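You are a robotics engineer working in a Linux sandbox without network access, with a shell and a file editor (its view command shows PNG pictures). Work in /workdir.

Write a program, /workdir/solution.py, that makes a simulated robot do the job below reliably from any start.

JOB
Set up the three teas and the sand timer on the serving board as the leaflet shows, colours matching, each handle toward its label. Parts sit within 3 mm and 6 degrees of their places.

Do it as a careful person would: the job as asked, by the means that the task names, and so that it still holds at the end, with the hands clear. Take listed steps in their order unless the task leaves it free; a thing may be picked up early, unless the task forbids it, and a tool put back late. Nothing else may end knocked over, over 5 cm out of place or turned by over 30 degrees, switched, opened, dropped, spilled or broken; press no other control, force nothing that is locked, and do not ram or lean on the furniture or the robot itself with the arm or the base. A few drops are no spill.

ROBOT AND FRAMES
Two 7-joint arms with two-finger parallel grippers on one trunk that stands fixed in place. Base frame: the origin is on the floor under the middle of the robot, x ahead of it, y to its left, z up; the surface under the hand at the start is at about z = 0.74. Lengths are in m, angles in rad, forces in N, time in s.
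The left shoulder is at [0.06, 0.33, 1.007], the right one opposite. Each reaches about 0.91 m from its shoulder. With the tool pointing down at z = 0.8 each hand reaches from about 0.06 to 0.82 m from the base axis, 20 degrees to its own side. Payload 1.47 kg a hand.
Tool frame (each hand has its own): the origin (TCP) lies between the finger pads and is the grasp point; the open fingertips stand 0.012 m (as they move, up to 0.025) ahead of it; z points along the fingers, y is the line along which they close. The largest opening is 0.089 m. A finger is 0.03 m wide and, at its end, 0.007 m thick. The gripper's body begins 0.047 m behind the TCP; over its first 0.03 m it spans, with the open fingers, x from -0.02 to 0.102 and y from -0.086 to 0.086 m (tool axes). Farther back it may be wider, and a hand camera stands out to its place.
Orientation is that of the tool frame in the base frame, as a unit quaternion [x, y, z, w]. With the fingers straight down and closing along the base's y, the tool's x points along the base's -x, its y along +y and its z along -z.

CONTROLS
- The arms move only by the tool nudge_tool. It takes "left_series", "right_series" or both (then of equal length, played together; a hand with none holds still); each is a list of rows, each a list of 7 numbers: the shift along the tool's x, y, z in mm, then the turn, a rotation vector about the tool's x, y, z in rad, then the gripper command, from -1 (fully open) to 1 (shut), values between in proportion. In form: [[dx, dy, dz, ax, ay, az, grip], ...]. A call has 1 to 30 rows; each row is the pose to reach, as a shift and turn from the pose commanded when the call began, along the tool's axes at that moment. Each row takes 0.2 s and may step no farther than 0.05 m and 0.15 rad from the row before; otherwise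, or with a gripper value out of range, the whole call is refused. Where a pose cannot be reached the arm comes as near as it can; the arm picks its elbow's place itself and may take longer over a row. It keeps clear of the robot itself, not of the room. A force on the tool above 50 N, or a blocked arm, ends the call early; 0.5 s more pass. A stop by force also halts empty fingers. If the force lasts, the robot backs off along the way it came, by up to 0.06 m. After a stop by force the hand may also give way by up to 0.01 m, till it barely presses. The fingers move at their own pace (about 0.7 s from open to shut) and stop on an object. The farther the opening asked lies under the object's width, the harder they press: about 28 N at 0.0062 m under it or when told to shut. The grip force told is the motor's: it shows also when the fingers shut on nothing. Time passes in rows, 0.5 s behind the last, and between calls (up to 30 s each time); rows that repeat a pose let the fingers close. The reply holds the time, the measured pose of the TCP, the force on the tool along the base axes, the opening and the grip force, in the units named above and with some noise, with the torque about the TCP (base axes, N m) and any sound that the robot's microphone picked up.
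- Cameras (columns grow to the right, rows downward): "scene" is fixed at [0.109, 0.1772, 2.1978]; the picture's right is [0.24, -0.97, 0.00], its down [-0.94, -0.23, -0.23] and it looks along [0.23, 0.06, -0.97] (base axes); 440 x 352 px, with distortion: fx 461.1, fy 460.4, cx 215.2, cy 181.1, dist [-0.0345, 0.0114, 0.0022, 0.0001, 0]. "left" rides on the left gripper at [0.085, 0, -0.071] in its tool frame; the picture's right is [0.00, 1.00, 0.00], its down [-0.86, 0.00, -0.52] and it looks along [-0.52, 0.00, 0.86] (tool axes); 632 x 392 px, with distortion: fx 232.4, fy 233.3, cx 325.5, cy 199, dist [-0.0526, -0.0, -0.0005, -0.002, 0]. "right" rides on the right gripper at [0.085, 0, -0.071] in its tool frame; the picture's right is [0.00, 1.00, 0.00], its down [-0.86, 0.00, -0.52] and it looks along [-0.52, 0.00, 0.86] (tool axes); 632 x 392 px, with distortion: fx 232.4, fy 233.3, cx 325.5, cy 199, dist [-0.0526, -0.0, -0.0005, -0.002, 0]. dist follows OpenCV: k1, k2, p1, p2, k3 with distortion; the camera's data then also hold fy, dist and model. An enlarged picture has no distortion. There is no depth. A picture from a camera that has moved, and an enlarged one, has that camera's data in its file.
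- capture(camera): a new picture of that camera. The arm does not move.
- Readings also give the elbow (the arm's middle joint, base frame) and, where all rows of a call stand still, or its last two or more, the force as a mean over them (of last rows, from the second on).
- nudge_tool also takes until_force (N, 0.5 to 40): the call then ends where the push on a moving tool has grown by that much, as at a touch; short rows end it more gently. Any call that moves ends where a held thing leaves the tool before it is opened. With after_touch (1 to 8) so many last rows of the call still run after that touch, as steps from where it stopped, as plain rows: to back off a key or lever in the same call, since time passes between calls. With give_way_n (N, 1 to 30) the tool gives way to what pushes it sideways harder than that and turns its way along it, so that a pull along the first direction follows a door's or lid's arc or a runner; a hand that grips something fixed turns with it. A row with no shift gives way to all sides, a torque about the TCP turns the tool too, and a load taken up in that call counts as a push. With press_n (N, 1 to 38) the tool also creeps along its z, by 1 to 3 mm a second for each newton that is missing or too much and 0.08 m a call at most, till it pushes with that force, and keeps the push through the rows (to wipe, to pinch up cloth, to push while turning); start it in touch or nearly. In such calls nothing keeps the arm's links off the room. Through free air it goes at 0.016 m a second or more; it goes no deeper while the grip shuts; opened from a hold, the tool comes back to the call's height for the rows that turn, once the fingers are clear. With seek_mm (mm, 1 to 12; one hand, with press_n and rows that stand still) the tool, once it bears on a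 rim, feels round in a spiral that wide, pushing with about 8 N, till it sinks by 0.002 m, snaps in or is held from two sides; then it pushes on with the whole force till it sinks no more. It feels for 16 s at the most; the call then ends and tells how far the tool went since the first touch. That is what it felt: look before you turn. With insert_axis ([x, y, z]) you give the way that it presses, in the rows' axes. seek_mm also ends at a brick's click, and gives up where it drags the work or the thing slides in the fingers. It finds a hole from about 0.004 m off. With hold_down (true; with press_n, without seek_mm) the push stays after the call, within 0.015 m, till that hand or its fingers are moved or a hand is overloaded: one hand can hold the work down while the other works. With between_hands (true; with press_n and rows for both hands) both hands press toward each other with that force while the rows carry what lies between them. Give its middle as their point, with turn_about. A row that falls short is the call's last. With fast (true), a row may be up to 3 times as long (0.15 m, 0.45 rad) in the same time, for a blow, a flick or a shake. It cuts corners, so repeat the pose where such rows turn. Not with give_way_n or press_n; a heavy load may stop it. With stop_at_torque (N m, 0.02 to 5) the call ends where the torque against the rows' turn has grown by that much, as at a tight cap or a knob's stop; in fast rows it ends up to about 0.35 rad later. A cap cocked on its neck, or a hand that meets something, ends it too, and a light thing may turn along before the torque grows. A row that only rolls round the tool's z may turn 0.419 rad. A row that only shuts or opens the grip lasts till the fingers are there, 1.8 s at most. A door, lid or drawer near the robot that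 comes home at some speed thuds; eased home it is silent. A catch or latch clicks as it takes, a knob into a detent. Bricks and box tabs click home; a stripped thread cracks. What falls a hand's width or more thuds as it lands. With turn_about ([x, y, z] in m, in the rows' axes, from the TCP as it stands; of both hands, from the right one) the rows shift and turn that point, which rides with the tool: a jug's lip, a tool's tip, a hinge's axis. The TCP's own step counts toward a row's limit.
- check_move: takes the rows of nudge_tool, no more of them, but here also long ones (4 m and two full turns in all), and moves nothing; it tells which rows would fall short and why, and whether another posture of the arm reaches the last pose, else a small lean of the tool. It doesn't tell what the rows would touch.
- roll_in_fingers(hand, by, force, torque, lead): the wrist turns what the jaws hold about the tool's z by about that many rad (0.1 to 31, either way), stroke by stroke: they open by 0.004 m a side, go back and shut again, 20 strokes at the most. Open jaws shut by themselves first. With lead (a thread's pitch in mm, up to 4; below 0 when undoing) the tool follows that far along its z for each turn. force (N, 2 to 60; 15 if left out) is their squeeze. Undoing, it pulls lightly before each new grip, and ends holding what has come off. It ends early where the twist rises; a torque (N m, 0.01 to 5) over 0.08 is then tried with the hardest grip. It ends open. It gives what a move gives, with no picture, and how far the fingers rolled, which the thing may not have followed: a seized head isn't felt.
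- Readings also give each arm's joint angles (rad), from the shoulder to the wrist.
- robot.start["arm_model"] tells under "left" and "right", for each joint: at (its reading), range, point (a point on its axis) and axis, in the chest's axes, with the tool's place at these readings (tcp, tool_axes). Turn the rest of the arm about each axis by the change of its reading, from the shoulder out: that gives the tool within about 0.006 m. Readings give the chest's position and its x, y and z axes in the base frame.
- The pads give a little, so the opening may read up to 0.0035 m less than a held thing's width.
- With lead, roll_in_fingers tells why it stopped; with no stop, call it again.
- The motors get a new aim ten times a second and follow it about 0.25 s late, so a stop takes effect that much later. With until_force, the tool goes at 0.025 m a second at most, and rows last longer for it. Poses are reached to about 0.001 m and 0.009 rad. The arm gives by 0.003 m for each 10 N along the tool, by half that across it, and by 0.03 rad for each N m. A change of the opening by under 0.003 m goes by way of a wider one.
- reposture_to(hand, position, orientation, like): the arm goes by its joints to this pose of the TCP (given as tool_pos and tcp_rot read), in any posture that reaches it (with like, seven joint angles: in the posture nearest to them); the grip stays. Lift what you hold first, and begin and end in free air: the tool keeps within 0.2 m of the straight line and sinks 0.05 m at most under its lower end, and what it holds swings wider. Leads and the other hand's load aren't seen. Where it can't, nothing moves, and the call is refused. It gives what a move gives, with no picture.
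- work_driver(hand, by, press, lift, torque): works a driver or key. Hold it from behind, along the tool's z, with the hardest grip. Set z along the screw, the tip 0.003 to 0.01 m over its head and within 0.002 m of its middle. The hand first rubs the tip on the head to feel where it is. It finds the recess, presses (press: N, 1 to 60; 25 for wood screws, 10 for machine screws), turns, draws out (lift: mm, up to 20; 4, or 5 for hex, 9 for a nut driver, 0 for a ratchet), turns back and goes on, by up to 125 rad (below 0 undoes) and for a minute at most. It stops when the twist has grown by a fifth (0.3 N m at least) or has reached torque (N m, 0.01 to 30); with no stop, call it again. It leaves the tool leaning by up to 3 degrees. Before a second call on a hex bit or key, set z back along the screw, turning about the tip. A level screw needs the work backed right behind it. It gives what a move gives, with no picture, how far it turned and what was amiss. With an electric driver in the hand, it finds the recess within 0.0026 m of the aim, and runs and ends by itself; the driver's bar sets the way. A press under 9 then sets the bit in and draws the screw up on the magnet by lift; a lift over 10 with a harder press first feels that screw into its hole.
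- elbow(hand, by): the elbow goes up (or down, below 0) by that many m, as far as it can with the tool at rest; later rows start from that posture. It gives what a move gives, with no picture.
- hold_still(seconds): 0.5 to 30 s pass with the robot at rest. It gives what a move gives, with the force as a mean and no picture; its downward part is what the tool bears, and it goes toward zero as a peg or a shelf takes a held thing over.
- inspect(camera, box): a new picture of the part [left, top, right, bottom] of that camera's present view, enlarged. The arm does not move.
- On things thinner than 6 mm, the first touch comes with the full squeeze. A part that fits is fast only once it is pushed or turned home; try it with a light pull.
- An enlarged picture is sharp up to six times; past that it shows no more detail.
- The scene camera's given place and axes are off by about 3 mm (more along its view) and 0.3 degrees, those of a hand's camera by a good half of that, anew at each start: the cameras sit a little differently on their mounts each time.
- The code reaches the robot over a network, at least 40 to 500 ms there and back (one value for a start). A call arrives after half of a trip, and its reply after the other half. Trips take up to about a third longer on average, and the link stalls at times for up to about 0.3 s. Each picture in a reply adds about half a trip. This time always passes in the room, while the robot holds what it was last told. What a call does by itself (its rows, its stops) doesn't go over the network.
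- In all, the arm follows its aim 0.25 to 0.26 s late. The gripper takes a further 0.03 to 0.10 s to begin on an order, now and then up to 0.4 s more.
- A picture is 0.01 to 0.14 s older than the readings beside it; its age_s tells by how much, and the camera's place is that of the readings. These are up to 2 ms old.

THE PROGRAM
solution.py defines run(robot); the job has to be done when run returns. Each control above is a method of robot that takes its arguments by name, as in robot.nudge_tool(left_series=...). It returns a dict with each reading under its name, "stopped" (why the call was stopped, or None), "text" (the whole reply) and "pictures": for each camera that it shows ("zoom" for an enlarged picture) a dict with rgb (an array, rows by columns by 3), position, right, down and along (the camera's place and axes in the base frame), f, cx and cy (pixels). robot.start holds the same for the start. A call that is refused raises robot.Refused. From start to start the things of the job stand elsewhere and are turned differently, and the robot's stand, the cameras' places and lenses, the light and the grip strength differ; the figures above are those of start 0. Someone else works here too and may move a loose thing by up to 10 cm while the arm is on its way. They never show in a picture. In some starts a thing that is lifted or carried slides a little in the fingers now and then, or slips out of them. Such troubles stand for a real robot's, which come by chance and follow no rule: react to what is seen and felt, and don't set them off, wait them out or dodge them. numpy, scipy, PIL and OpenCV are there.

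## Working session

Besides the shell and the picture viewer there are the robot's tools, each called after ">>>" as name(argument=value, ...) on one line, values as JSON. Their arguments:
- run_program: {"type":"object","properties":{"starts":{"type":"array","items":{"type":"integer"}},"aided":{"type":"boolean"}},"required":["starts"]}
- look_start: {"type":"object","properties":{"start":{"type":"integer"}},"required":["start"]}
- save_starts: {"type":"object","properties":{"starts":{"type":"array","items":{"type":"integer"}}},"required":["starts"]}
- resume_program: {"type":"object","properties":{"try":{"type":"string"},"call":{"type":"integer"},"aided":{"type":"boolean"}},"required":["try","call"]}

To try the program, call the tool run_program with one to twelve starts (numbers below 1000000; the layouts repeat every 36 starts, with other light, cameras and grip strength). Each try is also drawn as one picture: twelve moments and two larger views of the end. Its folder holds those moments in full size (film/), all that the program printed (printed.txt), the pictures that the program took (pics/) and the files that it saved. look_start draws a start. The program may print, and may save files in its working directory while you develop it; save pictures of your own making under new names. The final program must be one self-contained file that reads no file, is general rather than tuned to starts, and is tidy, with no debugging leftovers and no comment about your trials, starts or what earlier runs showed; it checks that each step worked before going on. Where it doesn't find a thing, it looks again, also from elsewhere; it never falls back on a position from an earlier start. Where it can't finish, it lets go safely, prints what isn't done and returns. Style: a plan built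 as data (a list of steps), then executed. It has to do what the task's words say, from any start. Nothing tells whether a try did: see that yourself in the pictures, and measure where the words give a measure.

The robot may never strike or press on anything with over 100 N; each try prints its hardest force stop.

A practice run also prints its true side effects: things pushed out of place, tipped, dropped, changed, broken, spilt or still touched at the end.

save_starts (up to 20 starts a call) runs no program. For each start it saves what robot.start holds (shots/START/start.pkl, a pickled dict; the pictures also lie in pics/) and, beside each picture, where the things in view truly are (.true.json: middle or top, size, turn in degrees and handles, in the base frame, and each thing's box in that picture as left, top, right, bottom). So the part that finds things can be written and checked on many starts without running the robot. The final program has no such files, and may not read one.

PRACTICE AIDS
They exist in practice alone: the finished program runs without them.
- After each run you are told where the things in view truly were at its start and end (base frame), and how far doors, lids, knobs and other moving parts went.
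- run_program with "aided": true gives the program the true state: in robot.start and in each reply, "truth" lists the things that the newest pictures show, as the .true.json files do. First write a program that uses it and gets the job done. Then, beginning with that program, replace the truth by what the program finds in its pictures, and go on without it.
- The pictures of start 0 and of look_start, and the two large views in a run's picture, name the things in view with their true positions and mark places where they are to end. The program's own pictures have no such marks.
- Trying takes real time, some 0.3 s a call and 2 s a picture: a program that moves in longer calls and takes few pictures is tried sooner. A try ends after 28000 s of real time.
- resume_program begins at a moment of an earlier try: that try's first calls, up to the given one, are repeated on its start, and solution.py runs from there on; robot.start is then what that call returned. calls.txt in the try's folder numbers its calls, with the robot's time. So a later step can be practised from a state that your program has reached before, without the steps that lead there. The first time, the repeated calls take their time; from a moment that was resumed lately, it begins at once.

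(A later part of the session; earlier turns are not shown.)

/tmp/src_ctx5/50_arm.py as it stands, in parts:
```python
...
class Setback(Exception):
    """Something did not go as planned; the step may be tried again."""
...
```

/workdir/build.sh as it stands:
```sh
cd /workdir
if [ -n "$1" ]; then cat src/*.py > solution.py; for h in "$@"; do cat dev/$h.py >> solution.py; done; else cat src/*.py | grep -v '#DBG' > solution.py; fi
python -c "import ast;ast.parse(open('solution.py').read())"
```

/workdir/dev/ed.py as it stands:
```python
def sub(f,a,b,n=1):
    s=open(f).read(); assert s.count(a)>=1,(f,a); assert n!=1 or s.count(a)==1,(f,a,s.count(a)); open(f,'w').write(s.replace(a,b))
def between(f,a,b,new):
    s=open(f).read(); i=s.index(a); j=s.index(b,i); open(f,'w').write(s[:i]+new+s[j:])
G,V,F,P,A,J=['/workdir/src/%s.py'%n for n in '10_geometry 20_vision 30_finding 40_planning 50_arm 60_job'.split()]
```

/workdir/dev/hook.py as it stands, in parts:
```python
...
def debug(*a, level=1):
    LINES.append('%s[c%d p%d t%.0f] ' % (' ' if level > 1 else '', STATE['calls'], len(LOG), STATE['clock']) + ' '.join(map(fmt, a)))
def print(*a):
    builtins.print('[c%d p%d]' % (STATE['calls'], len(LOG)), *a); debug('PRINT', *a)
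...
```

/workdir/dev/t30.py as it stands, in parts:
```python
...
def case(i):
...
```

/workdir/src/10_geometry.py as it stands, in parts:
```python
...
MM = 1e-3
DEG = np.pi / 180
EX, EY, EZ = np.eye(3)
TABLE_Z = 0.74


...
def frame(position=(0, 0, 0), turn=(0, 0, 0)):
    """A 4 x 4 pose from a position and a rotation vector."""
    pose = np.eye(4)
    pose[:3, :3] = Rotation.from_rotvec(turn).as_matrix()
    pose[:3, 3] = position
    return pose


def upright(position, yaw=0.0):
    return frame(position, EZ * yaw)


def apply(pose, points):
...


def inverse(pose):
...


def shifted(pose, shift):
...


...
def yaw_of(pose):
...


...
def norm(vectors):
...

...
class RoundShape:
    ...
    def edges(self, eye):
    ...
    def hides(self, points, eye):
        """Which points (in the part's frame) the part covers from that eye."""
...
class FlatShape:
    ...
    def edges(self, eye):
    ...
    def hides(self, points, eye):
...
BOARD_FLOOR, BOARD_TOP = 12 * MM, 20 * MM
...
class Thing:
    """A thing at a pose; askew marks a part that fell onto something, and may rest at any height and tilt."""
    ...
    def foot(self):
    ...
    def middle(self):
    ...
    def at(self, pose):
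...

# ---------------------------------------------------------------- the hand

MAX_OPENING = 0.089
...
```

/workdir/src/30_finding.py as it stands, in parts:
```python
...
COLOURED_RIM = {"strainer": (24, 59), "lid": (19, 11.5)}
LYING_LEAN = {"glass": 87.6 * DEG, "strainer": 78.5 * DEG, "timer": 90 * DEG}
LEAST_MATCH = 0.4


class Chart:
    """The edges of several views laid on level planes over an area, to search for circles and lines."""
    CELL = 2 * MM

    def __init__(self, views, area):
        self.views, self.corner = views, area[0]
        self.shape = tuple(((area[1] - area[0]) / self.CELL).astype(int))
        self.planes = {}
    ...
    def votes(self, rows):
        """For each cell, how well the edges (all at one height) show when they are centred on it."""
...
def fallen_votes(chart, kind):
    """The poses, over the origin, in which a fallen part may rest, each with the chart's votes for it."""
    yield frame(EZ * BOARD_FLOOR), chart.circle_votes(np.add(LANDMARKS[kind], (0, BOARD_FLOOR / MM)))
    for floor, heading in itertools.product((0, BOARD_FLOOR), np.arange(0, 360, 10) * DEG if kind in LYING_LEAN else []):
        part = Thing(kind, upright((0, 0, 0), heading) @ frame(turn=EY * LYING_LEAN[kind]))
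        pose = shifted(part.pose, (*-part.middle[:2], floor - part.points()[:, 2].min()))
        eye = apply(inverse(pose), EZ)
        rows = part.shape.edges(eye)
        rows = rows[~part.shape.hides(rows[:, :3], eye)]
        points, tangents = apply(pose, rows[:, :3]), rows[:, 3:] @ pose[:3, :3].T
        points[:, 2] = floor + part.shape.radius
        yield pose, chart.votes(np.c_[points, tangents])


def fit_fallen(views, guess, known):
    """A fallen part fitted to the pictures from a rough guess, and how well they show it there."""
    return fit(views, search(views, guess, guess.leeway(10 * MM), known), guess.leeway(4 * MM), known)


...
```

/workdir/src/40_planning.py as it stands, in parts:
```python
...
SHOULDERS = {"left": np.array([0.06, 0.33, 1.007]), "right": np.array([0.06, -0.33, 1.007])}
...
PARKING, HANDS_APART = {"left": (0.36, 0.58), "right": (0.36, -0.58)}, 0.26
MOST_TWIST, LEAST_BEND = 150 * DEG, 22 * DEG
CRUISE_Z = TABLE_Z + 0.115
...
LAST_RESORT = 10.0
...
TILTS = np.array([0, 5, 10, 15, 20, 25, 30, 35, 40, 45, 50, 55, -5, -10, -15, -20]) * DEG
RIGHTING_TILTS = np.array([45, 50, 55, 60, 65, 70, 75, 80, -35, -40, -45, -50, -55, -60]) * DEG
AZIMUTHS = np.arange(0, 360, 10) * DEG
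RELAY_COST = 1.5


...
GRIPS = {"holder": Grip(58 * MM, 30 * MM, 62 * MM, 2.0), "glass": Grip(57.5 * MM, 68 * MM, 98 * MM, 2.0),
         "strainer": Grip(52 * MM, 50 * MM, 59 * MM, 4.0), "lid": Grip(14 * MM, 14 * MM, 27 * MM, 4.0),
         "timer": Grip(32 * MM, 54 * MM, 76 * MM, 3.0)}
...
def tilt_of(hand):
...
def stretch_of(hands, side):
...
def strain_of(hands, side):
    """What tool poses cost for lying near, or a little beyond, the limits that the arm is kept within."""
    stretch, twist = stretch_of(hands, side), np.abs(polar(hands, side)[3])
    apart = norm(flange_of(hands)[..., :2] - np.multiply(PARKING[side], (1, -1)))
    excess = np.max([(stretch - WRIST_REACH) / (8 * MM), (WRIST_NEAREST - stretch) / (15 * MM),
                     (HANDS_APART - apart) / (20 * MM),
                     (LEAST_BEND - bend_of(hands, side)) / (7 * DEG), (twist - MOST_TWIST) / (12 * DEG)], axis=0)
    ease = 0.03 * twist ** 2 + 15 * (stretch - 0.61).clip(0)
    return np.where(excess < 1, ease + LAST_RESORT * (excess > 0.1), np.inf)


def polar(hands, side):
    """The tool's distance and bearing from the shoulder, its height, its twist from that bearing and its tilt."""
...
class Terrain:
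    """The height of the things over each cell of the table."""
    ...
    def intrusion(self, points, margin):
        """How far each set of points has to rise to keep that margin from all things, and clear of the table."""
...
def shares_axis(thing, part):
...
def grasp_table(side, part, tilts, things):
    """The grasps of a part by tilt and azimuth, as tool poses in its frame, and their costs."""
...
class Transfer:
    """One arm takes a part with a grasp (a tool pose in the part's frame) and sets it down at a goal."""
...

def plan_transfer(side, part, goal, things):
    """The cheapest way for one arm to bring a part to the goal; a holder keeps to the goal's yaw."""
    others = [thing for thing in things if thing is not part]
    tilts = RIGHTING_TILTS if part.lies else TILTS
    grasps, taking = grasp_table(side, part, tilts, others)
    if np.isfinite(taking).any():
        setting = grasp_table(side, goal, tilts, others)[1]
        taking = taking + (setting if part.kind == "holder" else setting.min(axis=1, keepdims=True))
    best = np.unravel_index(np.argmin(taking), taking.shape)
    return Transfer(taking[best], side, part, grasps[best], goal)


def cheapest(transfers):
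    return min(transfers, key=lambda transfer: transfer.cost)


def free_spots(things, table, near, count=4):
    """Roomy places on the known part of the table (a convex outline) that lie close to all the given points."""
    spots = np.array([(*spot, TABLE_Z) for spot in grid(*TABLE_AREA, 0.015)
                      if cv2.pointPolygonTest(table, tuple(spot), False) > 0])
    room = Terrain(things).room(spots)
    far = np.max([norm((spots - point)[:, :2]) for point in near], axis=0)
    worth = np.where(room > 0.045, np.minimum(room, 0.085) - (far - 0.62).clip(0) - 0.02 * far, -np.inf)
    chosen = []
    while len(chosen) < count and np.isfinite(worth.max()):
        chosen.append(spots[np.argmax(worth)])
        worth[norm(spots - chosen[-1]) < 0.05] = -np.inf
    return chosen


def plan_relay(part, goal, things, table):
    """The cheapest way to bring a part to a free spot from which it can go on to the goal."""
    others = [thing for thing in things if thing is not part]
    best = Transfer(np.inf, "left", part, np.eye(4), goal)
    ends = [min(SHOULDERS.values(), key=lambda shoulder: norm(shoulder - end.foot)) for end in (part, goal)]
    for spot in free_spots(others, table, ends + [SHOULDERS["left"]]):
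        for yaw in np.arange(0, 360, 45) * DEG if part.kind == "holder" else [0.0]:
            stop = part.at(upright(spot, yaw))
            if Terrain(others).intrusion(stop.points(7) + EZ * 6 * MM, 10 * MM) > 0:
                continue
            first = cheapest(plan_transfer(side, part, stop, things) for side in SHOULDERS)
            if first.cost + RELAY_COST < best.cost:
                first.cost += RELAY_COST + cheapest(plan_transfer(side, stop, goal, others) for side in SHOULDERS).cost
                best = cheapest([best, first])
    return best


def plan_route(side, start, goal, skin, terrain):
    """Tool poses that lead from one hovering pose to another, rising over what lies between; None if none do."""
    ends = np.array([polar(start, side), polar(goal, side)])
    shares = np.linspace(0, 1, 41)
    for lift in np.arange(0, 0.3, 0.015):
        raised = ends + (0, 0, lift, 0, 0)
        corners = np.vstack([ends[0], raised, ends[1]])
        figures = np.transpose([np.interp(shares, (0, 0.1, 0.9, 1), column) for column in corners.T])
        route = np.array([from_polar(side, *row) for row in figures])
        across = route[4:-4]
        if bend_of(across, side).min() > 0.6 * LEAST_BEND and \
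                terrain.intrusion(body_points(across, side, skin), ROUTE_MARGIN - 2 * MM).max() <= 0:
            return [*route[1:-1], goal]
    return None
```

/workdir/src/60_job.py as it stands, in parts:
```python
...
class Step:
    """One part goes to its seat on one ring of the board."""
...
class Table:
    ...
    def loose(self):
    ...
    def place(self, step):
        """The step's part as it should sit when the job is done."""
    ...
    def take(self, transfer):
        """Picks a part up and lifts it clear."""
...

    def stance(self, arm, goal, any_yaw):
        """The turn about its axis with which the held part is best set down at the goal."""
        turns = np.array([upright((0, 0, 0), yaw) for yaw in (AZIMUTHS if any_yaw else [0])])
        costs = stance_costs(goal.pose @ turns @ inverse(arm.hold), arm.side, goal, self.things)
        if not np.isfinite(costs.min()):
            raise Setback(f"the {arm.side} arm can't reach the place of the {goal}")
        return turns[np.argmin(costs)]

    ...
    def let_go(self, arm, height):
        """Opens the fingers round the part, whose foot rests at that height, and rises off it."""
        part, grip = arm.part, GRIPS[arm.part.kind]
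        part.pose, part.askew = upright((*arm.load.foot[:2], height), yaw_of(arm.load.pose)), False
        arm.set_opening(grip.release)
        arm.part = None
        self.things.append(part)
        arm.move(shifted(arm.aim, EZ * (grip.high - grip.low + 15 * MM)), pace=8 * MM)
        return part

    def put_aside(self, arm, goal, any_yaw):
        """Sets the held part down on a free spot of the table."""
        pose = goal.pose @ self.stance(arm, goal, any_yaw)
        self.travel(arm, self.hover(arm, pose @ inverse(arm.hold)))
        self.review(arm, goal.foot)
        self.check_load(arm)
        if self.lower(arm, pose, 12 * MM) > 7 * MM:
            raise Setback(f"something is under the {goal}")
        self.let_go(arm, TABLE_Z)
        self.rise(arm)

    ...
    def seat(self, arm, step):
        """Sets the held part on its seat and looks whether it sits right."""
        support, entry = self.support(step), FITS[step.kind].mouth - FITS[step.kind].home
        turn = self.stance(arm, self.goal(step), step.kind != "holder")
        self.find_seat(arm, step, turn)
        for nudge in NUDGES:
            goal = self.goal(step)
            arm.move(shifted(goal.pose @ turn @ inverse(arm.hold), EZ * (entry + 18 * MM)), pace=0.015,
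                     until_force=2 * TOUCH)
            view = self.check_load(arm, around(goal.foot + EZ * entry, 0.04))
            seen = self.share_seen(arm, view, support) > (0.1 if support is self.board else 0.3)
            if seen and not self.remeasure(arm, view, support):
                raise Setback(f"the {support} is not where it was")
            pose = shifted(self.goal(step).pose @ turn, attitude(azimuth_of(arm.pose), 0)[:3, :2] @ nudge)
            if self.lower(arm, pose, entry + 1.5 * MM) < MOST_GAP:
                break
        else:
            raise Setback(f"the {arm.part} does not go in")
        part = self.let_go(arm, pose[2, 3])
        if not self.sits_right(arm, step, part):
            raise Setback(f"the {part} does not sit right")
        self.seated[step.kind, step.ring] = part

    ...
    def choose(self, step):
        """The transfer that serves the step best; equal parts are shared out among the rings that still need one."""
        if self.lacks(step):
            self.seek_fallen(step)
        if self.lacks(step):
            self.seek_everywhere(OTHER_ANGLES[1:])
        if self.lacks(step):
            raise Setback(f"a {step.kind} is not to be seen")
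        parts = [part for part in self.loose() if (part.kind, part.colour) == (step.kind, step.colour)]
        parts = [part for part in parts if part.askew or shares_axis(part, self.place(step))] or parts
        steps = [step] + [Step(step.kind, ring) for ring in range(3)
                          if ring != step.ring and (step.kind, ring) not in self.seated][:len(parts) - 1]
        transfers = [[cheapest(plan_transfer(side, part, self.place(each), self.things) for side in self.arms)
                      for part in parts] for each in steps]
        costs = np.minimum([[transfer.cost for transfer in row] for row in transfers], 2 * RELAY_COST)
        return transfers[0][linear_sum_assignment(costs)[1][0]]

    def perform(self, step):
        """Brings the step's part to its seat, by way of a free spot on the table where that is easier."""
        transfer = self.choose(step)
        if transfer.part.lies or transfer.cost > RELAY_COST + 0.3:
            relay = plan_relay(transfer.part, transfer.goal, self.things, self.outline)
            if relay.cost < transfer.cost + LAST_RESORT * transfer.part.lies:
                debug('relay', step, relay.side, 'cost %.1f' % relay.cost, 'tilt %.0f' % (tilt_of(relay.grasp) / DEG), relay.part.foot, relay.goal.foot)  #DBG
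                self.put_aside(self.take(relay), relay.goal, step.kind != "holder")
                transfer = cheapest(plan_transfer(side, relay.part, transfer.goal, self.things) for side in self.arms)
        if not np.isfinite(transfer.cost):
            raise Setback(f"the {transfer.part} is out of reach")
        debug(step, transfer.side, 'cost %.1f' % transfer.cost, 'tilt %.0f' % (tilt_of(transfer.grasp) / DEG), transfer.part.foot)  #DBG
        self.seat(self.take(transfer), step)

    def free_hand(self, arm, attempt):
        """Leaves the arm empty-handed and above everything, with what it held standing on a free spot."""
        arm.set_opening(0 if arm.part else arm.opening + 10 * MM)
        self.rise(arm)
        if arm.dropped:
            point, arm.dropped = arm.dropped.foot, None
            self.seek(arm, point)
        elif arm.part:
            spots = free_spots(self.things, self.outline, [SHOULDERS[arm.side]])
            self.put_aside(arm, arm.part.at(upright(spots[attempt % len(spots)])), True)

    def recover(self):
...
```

```bash
cat /tmp/a.txt /tmp/b.txt; ps aux | grep t30 | head
```

```text
0 strainer [0.35 0.4 ] A 3.9 take 5.0 A+ 11.5 (270,) 29 39s
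1 glass [ 0.75 -0.06] A 2.4 take 3.1 A+ 6.2 (45,) 4 16s
2 glass [0.68 0.35] A inf take 3.8 A+ 7.1 (135,) 29 42s
3 glass [ 0.42 -0.07] A 1.7 take 1.5 A+ 3.5 (135,) 31 56s
4 timer [0.33 0.28] A 1.6 take 1.6 A+ 4.5 (315,) 31 58s
5 timer [0.42 0.14] A 15.2 take 2.5 A+ 6.0 (135,) 32 58s
6 glass [0.75 0.02] A inf take inf A+ inf () 0 2s
7 strainer [0.39 0.48] A 7.0 take 3.9 A+ 9.4 (270,) 29 49s
8 glass [ 0.47 -0.26] A 1.1 take 1.5 A+ 3.9 (180,) 14 29s
9 timer [0.31 0.39] A 1.5 take 1.7 A+ 4.6 (315,) 21 39s
10 timer [ 0.71 -0.23] A inf take 3.8 A+ 8.7 (90,) 32 35s
11 glass [ 0.45 -0.13] A 1.1 take 1.4 A+ 3.4 (135,) 30 56s
12 glass [0.74 0.57] A inf take 3.7 A+ 8.3 (135,) 22 31s
13 timer [ 0.39 -0.36] A 1.2 take 1.7 A+ 4.6 (45,) 32 66s
14 timer [0.5 0. ] A 1.6 take 1.8 A+ 4.6 (270,) 32 57s
15 strainer [ 0.82 -0.09] A 1.9 take 12.8 A+ 16.5 (90,) 25 40s
16 strainer [ 0.59 -0.02] A 2.0 take 2.3 A+ 6.0 (90,) 32 46s
17 timer [ 0.65 -0.28] A 1.3 take 1.7 A+ 4.5 (90,) 32 47s
18 glass [ 0.47 -0.16] A 0.8 take 1.2 A+ 3.2 (45,) 31 69s
25 glass [ 0.71 -0.21] A 1.5 take 1.3 A+ 3.3 (180,) 24 34s
26 glass [ 0.77 -0.17] A inf take 3.7 A+ 8.2 (90,) 28 38s
27 strainer [ 0.51 -0.1 ] A 3.1 take 2.2 A+ 6.0 (90,) 32 53s
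28 timer [0.41 0.03] A 1.3 take 1.7 A+ 4.6 (315,) 32 67s
29 glass [ 0.39 -0.02] A 5.1 take 2.3 A+ 5.1 (45,) 31 64s
30 glass [0.92 0.48] A inf take inf A+ inf () 0 1s
31 timer [ 0.57 -0.31] A 1.2 take 1.7 A+ 4.5 (90,) 32 57s
32 glass [0.34 0.11] A 0.9 take 1.1 A+ 3.1 (315,) 31 54s
33 glass [0.72 0.55] A inf take 1.5 A+ 3.9 (135,) 28 23s
34 glass [ 0.5  -0.16] A inf take 2.8 A+ 6.1 (225,) 19 33s
35 glass [ 0.5 -0.2] A inf take inf A+ inf () 0 2s
36 glass [ 0.53 -0.02] A 1.1 take 1.5 A+ 3.9 (90,) 32 46s
37 strainer [ 0.31 -0.27] A 1.6 take 2.2 A+ 5.9 (90,) 32 69s
38 glass [0.75 0.59] A 0.8 take 1.3 A+ 3.3 (135,) 23 41s
39 glass [0.7  0.31] A inf take 2.5 A+ 5.8 (270,) 29 36s
40 strainer [0.69 0.47] A 4.8 take 3.3 A+ 7.9 (270,) 32 38s
41 timer [ 0.46 -0.03] A 2.4 take 1.7 A+ 4.5 (315,) 32 59s
42 timer [ 0.41 -0.11] A 2.7 take 1.8 A+ 4.6 (45,) 31 53s
43 strainer [ 0.32 -0.02] A 2.0 take 2.5 A+ 6.2 (270,) 32 62s
agent     6810  0.0  0.0   4320  2636 ?        S    00:04   0:00 grep t30
```

```bash
cd /workdir; kill -- -$(cat /tmp/bash_jobs.1000/b8af4dda77fd/pid); cp -r src /tmp/src_ctx6; cd dev; cat > /tmp/e.py <<'EOF'
from ed import *
sub(F,'''LYING_LEAN = {"glass": 87.6 * DEG, "strainer": 78.5 * DEG, "timer": 90 * DEG}
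''','')
sub(G,'''# ---------------------------------------------------------------- the hand
''','''LYING_LEAN = {"glass": 87.6 * DEG, "strainer": 78.5 * DEG, "timer": 90 * DEG}


def lying(kind, point, heading):
    """The pose of a part that lies on its side over a point, with its top toward the heading."""
    part = Thing(kind, upright((0, 0, 0), heading) @ frame(turn=EY * LYING_LEAN[kind]))
    return shifted(part.pose, point - np.r_[part.middle[:2], part.points()[:, 2].min()])


# ---------------------------------------------------------------- the hand
''')
between(F,'''    for floor, heading in itertools.product(''','''def fit_fallen''','''    shape, headings = Thing(kind, frame(turn=EY * 90 * DEG)).shape, AZIMUTHS if kind in LYING_LEAN else []
    for floor, heading in itertools.product((0, BOARD_FLOOR), headings):
        pose = lying(kind, EZ * floor, heading)
        eye = apply(inverse(pose), EZ)
        rows = shape.edges(eye)
        rows = rows[~shape.hides(rows[:, :3], eye)]
        points, tangents = apply(pose, rows[:, :3]), rows[:, 3:] @ pose[:3, :3].T
        points[:, 2] = floor + shape.radius
        yield pose, chart.votes(np.c_[points, tangents])


''')
sub(F,'''    shape, headings = Thing(kind, frame(turn=EY * 90 * DEG)).shape, AZIMUTHS if kind in LYING_LEAN else []
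    for floor, heading in itertools.product((0, BOARD_FLOOR), headings):
        pose = lying(kind, EZ * floor, heading)
        eye = apply(inverse(pose), EZ)
''','''    for floor, heading in itertools.product((0, BOARD_FLOOR), AZIMUTHS if kind in LYING_LEAN else []):
        pose = lying(kind, EZ * floor, heading)
        shape, eye = Thing(kind, pose).shape, apply(inverse(pose), EZ)
''')
sub(P,'AZIMUTHS = np.arange(0, 360, 10) * DEG\n','')
sub(G,'TABLE_Z = 0.74\n','AZIMUTHS = np.arange(0, 360, 10) * DEG\nTABLE_Z = 0.74\n')
sub(P,'RIGHTING_TILTS = np.array([45, 50, 55, 60, 65, 70, 75, 80, -35, -40, -45, -50, -55, -60]) * DEG','LYING_TILTS = np.r_[45:80:5, 80:111:10, -35:-60:-5, -60:-111:-10] * DEG')
sub(P,'RIGHTING_TILTS if','LYING_TILTS if')
between(P,'def plan_relay','def plan_route','''def stops(part, spots):
    """The part put down at the spots: first upright, then, if it lies, on its side."""
    poses = [upright(spot, yaw) for spot in spots for yaw in np.arange(8 if part.kind == "holder" else 1) * 45 * DEG]
    poses += [lying(part.kind, spot, heading) for spot in spots for heading in AZIMUTHS[4::9] if part.lies]
    return map(part.at, poses)


def plan_relay(part, goal, things, table):
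    """The cheapest way to bring a part to a free spot from which it can go on to the goal.

    A lying part that can't be stood up from where it lies is laid down at a spot where it can.
    """
    others = [thing for thing in things if thing is not part]
    best, terrain = Transfer(np.inf, "left", part, np.eye(4), goal), Terrain(others)
    ends = [min(SHOULDERS.values(), key=lambda shoulder: norm(shoulder - end.foot)) for end in (part, goal)]
    for stop in stops(part, free_spots(others, table, ends + [SHOULDERS["left"]])):
        extra = RELAY_COST * (4 if stop.lies else 1)
        if extra < best.cost and terrain.intrusion(stop.points(7) + EZ * 6 * MM, 10 * MM) <= 0:
            first = plan_transfer(part, stop, things)
            if first.cost + extra < best.cost:
                onward = stop.at(upright((*stop.middle[:2], TABLE_Z))) if stop.lies else goal
                first.cost += extra + plan_transfer(stop, onward, others).cost
                best = cheapest([best, first])
    return best


''')
between(P,'def plan_transfer','def free_spots','''def cheapest(transfers):
    return min(transfers, key=lambda transfer: transfer.cost)


def plan_transfer(part, goal, things):
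    """The cheapest way for either arm to bring a part to the goal; a holder keeps to the goal's yaw."""
    others = [thing for thing in things if thing is not part]
    tilts, transfers = LYING_TILTS if part.lies else TILTS, []
    for side in SHOULDERS:
        grasps, costs = grasp_table(side, part, tilts, others)
        if np.isfinite(costs).any():
            setting = grasp_table(side, goal, tilts, others)[1]
            costs += setting if part.kind == "holder" else setting.min(axis=1, keepdims=True)
        best = np.unravel_index(np.argmin(costs), costs.shape)
        transfers.append(Transfer(costs[best], side, part, grasps[best], goal))
    return cheapest(transfers)


''')
between(J,'''        parts = [part for part in self.loose() if (part.kind, part.colour) == (step.kind, step.colour)]''','    def free_hand','''        parts = [part for part in self.loose() if (part.kind, part.colour) == (step.kind, step.colour)]
        in_the_way = [part for part in parts if part.askew or shares_axis(part, self.place(step))]
        parts = in_the_way or [part for part in parts if not part.lies] or parts
        steps = [step] + [Step(step.kind, ring) for ring in range(3)
                          if ring != step.ring and (step.kind, ring) not in self.seated][:len(parts) - 1]
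        transfers = [[plan_transfer(part, self.place(each), self.things) for part in parts] for each in steps]
        costs = np.minimum([[transfer.cost for transfer in row] for row in transfers], 2 * RELAY_COST)
        return transfers[0][linear_sum_assignment(costs)[1][0]]

    def relay(self, transfer):
        """Puts the part on a free spot if it lies, or if it gets to its goal more easily from there.

        Returns the transfer that remains.
        """
        part, goal = transfer.part, transfer.goal
        if part.lies or transfer.cost > RELAY_COST + 0.3:
            first = plan_relay(part, goal, self.things, self.outline)
            if first.cost < transfer.cost + LAST_RESORT * part.lies:
                debug('relay', part, first.side, 'cost %.1f' % first.cost, 'tilt %.0f' % (tilt_of(first.grasp) / DEG), first.part.foot, first.goal.foot, first.goal.lies)  #DBG
                self.put_aside(self.take(first), first.goal)
                return plan_transfer(part, goal, self.things)
        return transfer

    def perform(self, step):
        """Brings the step's part to its seat."""
        transfer = self.relay(self.choose(step))
        if transfer.part.lies:
            transfer = self.relay(transfer)
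        if not np.isfinite(transfer.cost):
            raise Setback(f"the {transfer.part} is out of reach")
        debug(step, transfer.side, 'cost %.1f' % transfer.cost, 'tilt %.0f' % (tilt_of(transfer.grasp) / DEG), transfer.part.foot)  #DBG
        self.seat(self.take(transfer), step)

''')
sub(J,'''    def put_aside(self, arm, goal, any_yaw):
        """Sets the held part down on a free spot of the table."""
        pose = goal.pose @ self.stance(arm, goal, any_yaw)''','''    def put_aside(self, arm, goal, any_yaw=False):
        """Sets the held part down on a free spot of the table."""
        pose = goal.pose @ self.stance(arm, goal, any_yaw)''')
sub(J,'''    def stance(self, arm, goal, any_yaw):
        """The turn about its axis with which the held part is best set down at the goal."""
        turns = np.array([upright((0, 0, 0), yaw) for yaw in (AZIMUTHS if any_yaw else [0])])''','''    def stance(self, arm, goal, any_yaw=False):
        """The turn about its axis with which the held part is best set down; a holder keeps to the goal's yaw."""
        turns = np.array([upright((0, 0, 0), yaw) for yaw in (AZIMUTHS if any_yaw or goal.kind != "holder" else [0])])''')
sub(J,'self.stance(arm, self.goal(step), step.kind != "holder")','self.stance(arm, self.goal(step))')
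sub(J,'arm.part.at(upright(spots[attempt % len(spots)])), True)','arm.part.at(upright(spots[attempt % len(spots)])), any_yaw=True)')
sub(J,'''        """Opens the fingers round the part, whose foot rests at that height, and rises off it."""
        part, grip = arm.part, GRIPS[arm.part.kind]
        part.pose, part.askew = upright((*arm.load.foot[:2], height), yaw_of(arm.load.pose)), False
''','''        """Opens the fingers round the part, which lies or has its foot at that height, and rises off it."""
        part, load, grip = arm.part, arm.load, GRIPS[arm.part.kind]
        part.pose, part.askew = load.pose if load.lies else upright((*load.foot[:2], height), yaw_of(load.pose)), False
''')
EOF
PYTHONPATH=$PYTHONPATH:/workdir/dev python /tmp/e.py; cat > t31.py <<'EOF'
from t30 import *
for i in map(int,sys.argv[1:]):
    part,goal,T,others,out=case(i); t0=time.time()
    r=plan_relay(part,goal,T,out); s='%d %s cost %.1f %s tilt %.0f lies %s %.0fs'%(i,part.kind,r.cost,r.side,tilt_of(r.grasp)/DEG,r.goal.lies,time.time()-t0)
    if r.goal.lies:
        r2=plan_relay(r.goal,goal,others+[r.goal],out); s+=' then %.1f %s tilt %.0f lies %s'%(r2.cost,r2.side,tilt_of(r2.grasp)/DEG,r2.goal.lies)
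    print(s,flush=True)
EOF
export OMP_NUM_THREADS=1; timeout 550 python t31.py 0 1 2 3 5 6 7 10 > /tmp/a.txt 2>&1 & timeout 550 python t31.py 12 26 29 33 34 35 39 40 > /tmp/b.txt 2>&1; wait; cat /tmp/a.txt /tmp/b.txt
```

```text
0 strainer cost 5.3 right tilt -55 lies False 5s
1 glass cost 3.8 left tilt -40 lies False 7s
2 glass cost 13.1 left tilt -90 lies True 31s then 2.3 left tilt -35 lies False
3 glass cost 2.6 right tilt -35 lies False 6s
5 timer cost 9.3 left tilt 90 lies False 23s
6 glass cost inf left tilt 180 lies False 6s
7 strainer cost 8.5 left tilt 75 lies False 18s
10 timer cost 9.1 right tilt 90 lies False 14s
12 glass cost 14.3 left tilt 110 lies True 22s then 2.3 left tilt -35 lies False
26 glass cost 14.3 right tilt 110 lies True 23s then 2.4 right tilt -35 lies False
29 glass cost 5.8 right tilt 80 lies False 9s
33 glass cost 9.9 left tilt -70 lies True 17s then 2.3 left tilt -35 lies False
34 glass cost 7.9 left tilt 90 lies False 24s
35 glass cost inf left tilt 180 lies False 8s
39 glass cost 6.5 left tilt 90 lies False 11s
40 strainer cost 6.2 left tilt -60 lies False 11s
```

```bash
cd /workdir/dev; cat > /tmp/e.py <<'EOF'
from ed import *
sub(P,'MOST_TWIST, LEAST_BEND = 150 * DEG, 22 * DEG','MOST_TWIST, MOST_TILT, LEAST_BEND = 150 * DEG, 62 * DEG, 22 * DEG')
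sub(P,'''    stretch, twist = stretch_of(hands, side), np.abs(polar(hands, side)[3])
''','''    stretch, (twist, tilt) = stretch_of(hands, side), np.abs(polar(hands, side)[3:])
''')
sub(P,'''                     (HANDS_APART - apart) / (20 * MM),
''','''                     (HANDS_APART - apart) / (20 * MM), (tilt - MOST_TILT) / (12 * DEG),
''')
sub(P,'LYING_TILTS = np.r_[45:80:5, 80:111:10, -35:-60:-5, -60:-111:-10] * DEG','LYING_TILTS = np.r_[40:70:5, 70:111:10, -35:-70:-5, -70:-111:-10] * DEG')
EOF
PYTHONPATH=$PYTHONPATH:/workdir/dev python /tmp/e.py; export OMP_NUM_THREADS=1; timeout 550 python t31.py $(seq 0 21) > /tmp/a.txt 2>&1 & timeout 550 python t31.py $(seq 22 43) > /tmp/b.txt 2>&1; wait; cat /tmp/a.txt /tmp/b.txt
```

```text
0 strainer cost 5.3 right tilt -55 lies False 3s
1 glass cost 3.8 left tilt -40 lies False 6s
2 glass cost 13.1 left tilt -90 lies True 25s then 2.3 left tilt -35 lies False
3 glass cost 2.6 right tilt -35 lies False 6s
4 timer cost 3.1 right tilt -35 lies False 8s
5 timer cost 11.9 right tilt -65 lies True 33s then 2.7 right tilt -35 lies False
6 glass cost inf left tilt 180 lies False 10s
7 strainer cost 15.2 left tilt -55 lies False 34s
8 glass cost 2.6 left tilt -35 lies False 7s
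9 timer cost 2.7 left tilt -35 lies False 7s
10 timer cost 14.8 right tilt 90 lies True 37s then 2.7 right tilt -35 lies False
11 glass cost 2.5 left tilt -40 lies False 7s
12 glass cost 14.3 left tilt 110 lies True 21s then 2.3 left tilt -35 lies False
13 timer cost 2.7 right tilt -35 lies False 11s
14 timer cost 2.7 left tilt -35 lies False 10s
15 strainer cost 3.3 right tilt -35 lies False 4s
16 strainer cost 3.1 right tilt -35 lies False 7s
17 timer cost 3.1 right tilt -35 lies False 8s
18 glass cost 2.3 left tilt -35 lies False 6s
19 glass cost 2.3 left tilt -35 lies False 7s
20 glass cost 10.7 left tilt 80 lies True 28s then 2.3 right tilt -35 lies False
21 timer cost 3.7 left tilt -45 lies False 9s
22 glass cost inf left tilt 180 lies False 12s
23 strainer cost inf left tilt 180 lies False 11s
24 glass cost 2.4 right tilt -35 lies False 4s
25 glass cost 2.9 right tilt -40 lies False 4s
26 glass cost 14.3 right tilt 110 lies True 21s then 2.4 right tilt -35 lies False
27 strainer cost 3.1 right tilt -35 lies False 5s
28 timer cost 2.8 right tilt -35 lies False 9s
29 glass cost 11.2 right tilt 80 lies True 39s then 2.3 right tilt -35 lies False
30 glass cost inf left tilt 180 lies False 6s
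31 timer cost 2.8 right tilt -35 lies False 8s
32 glass cost 2.4 left tilt -35 lies False 8s
33 glass cost 9.9 left tilt -70 lies True 29s then 2.3 left tilt -35 lies False
34 glass cost 12.1 right tilt -90 lies True 33s then 2.3 left tilt -35 lies False
35 glass cost inf left tilt 180 lies False 14s
36 glass cost 2.6 left tilt -35 lies False 6s
37 strainer cost 3.0 left tilt -35 lies False 7s
38 glass cost 2.3 left tilt -35 lies False 6s
39 glass cost 11.8 left tilt 90 lies True 23s then 2.3 left tilt -35 lies False
40 strainer cost 6.2 left tilt -60 lies False 16s
41 timer cost 3.8 right tilt -50 lies False 9s
42 timer cost 2.7 right tilt -35 lies False 9s
43 strainer cost 3.4 right tilt -35 lies False 7s
```

```bash
cd /workdir; cat > dev/inj2.py <<'EOF'
def pick(rng):
    r = rng.permutation(3)
    return {('glass', r[0]): 'tip', ('strainer', r[1]): str(rng.choice(['tip', 'aside', 'seat'])),
            ('lid', r[2]): str(rng.choice(['aside', 'seat'])), ('timer', 3): str(rng.choice(['tip', 'aside']))}
_stops, FORCED = stops, set()
def stops(part, spots):
    if part.lies and part.kind not in FORCED:
        FORCED.add(part.kind); return [s for s in _stops(part, spots) if s.lies]
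    return _stops(part, spots)
EOF
sh build.sh hook inject inj2; cat dev/drops.py
```

```text
import sys,glob,pickle,re,numpy as np
from judge import rot,RINGS
NAMES = {'holder': 'glass holder', 'glass': 'tea glass', 'timer': 'sand timer'}
def cases(prefix):
  for d in sorted(glob.glob(f'/workdir/runs/{prefix}*')):
    L=pickle.load(open(d+'/log.pkl','rb'))['log']; lines=open(d+'/debug.txt').read().split('\n'); mode='nat'
    for i,l in enumerate(lines):
        if 'INJECT' in l: mode=l.split('INJECT ')[1].split()[0]
        m=re.search(r' p(\d+) .*PRINT (?:(\w+) )?(holder|glass|strainer|lid|timer) on ring (\d): .*slipped',l)
        if m:
            p,col,kind,ring=int(m[1]),m[2],m[3],int(m[4])-1; name=NAMES.get(kind) or f'{col} strainer'+(' lid' if kind=='lid' else '')
            known=[T[:2,3] for k,T,c in L[p]['things'] if k==kind and c==col]; t=None
            for q in range(p,min(p+10,len(L))):
                T=L[q]['truth']; T=T['things'] if isinstance(T,dict) else T
                b=[x for x in T if x['name']=='serving board'] or b
                c=[x for x in T if x['name']==name and all(np.linalg.norm(x['centre'][:2]-k)>.02 for k in known)]
                if c: t=c[0]; break
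            yield d,p,kind,col,ring,mode,t,b[0],lines[i+1:]; mode='nat'
if __name__=='__main__':
  for d,p,kind,col,ring,mode,t,b,rest in cases(sys.argv[1]):
    nxt=next((re.sub(r'\s+',' ',l.split('] ',1)[1]) for l in rest if 'truth fallen' in l or 'PRINT' in l or ' cost ' in l),'')
    loc=(np.array(t['centre'][:2])-b['centre'][:2])@rot(b['yaw'])*1e3 if t else None
    print(d.split('start')[1],'p%d'%p,kind,ring,mode,t and 'loc %4.0f %4.0f (seat %4.0f %4.0f) z %3.0f tilt %3d'%(*loc,*(loc-RINGS[ring]*1e3),t['centre'][2]*1e3-740,t['tilt']),'|',nxt[-60:])
```

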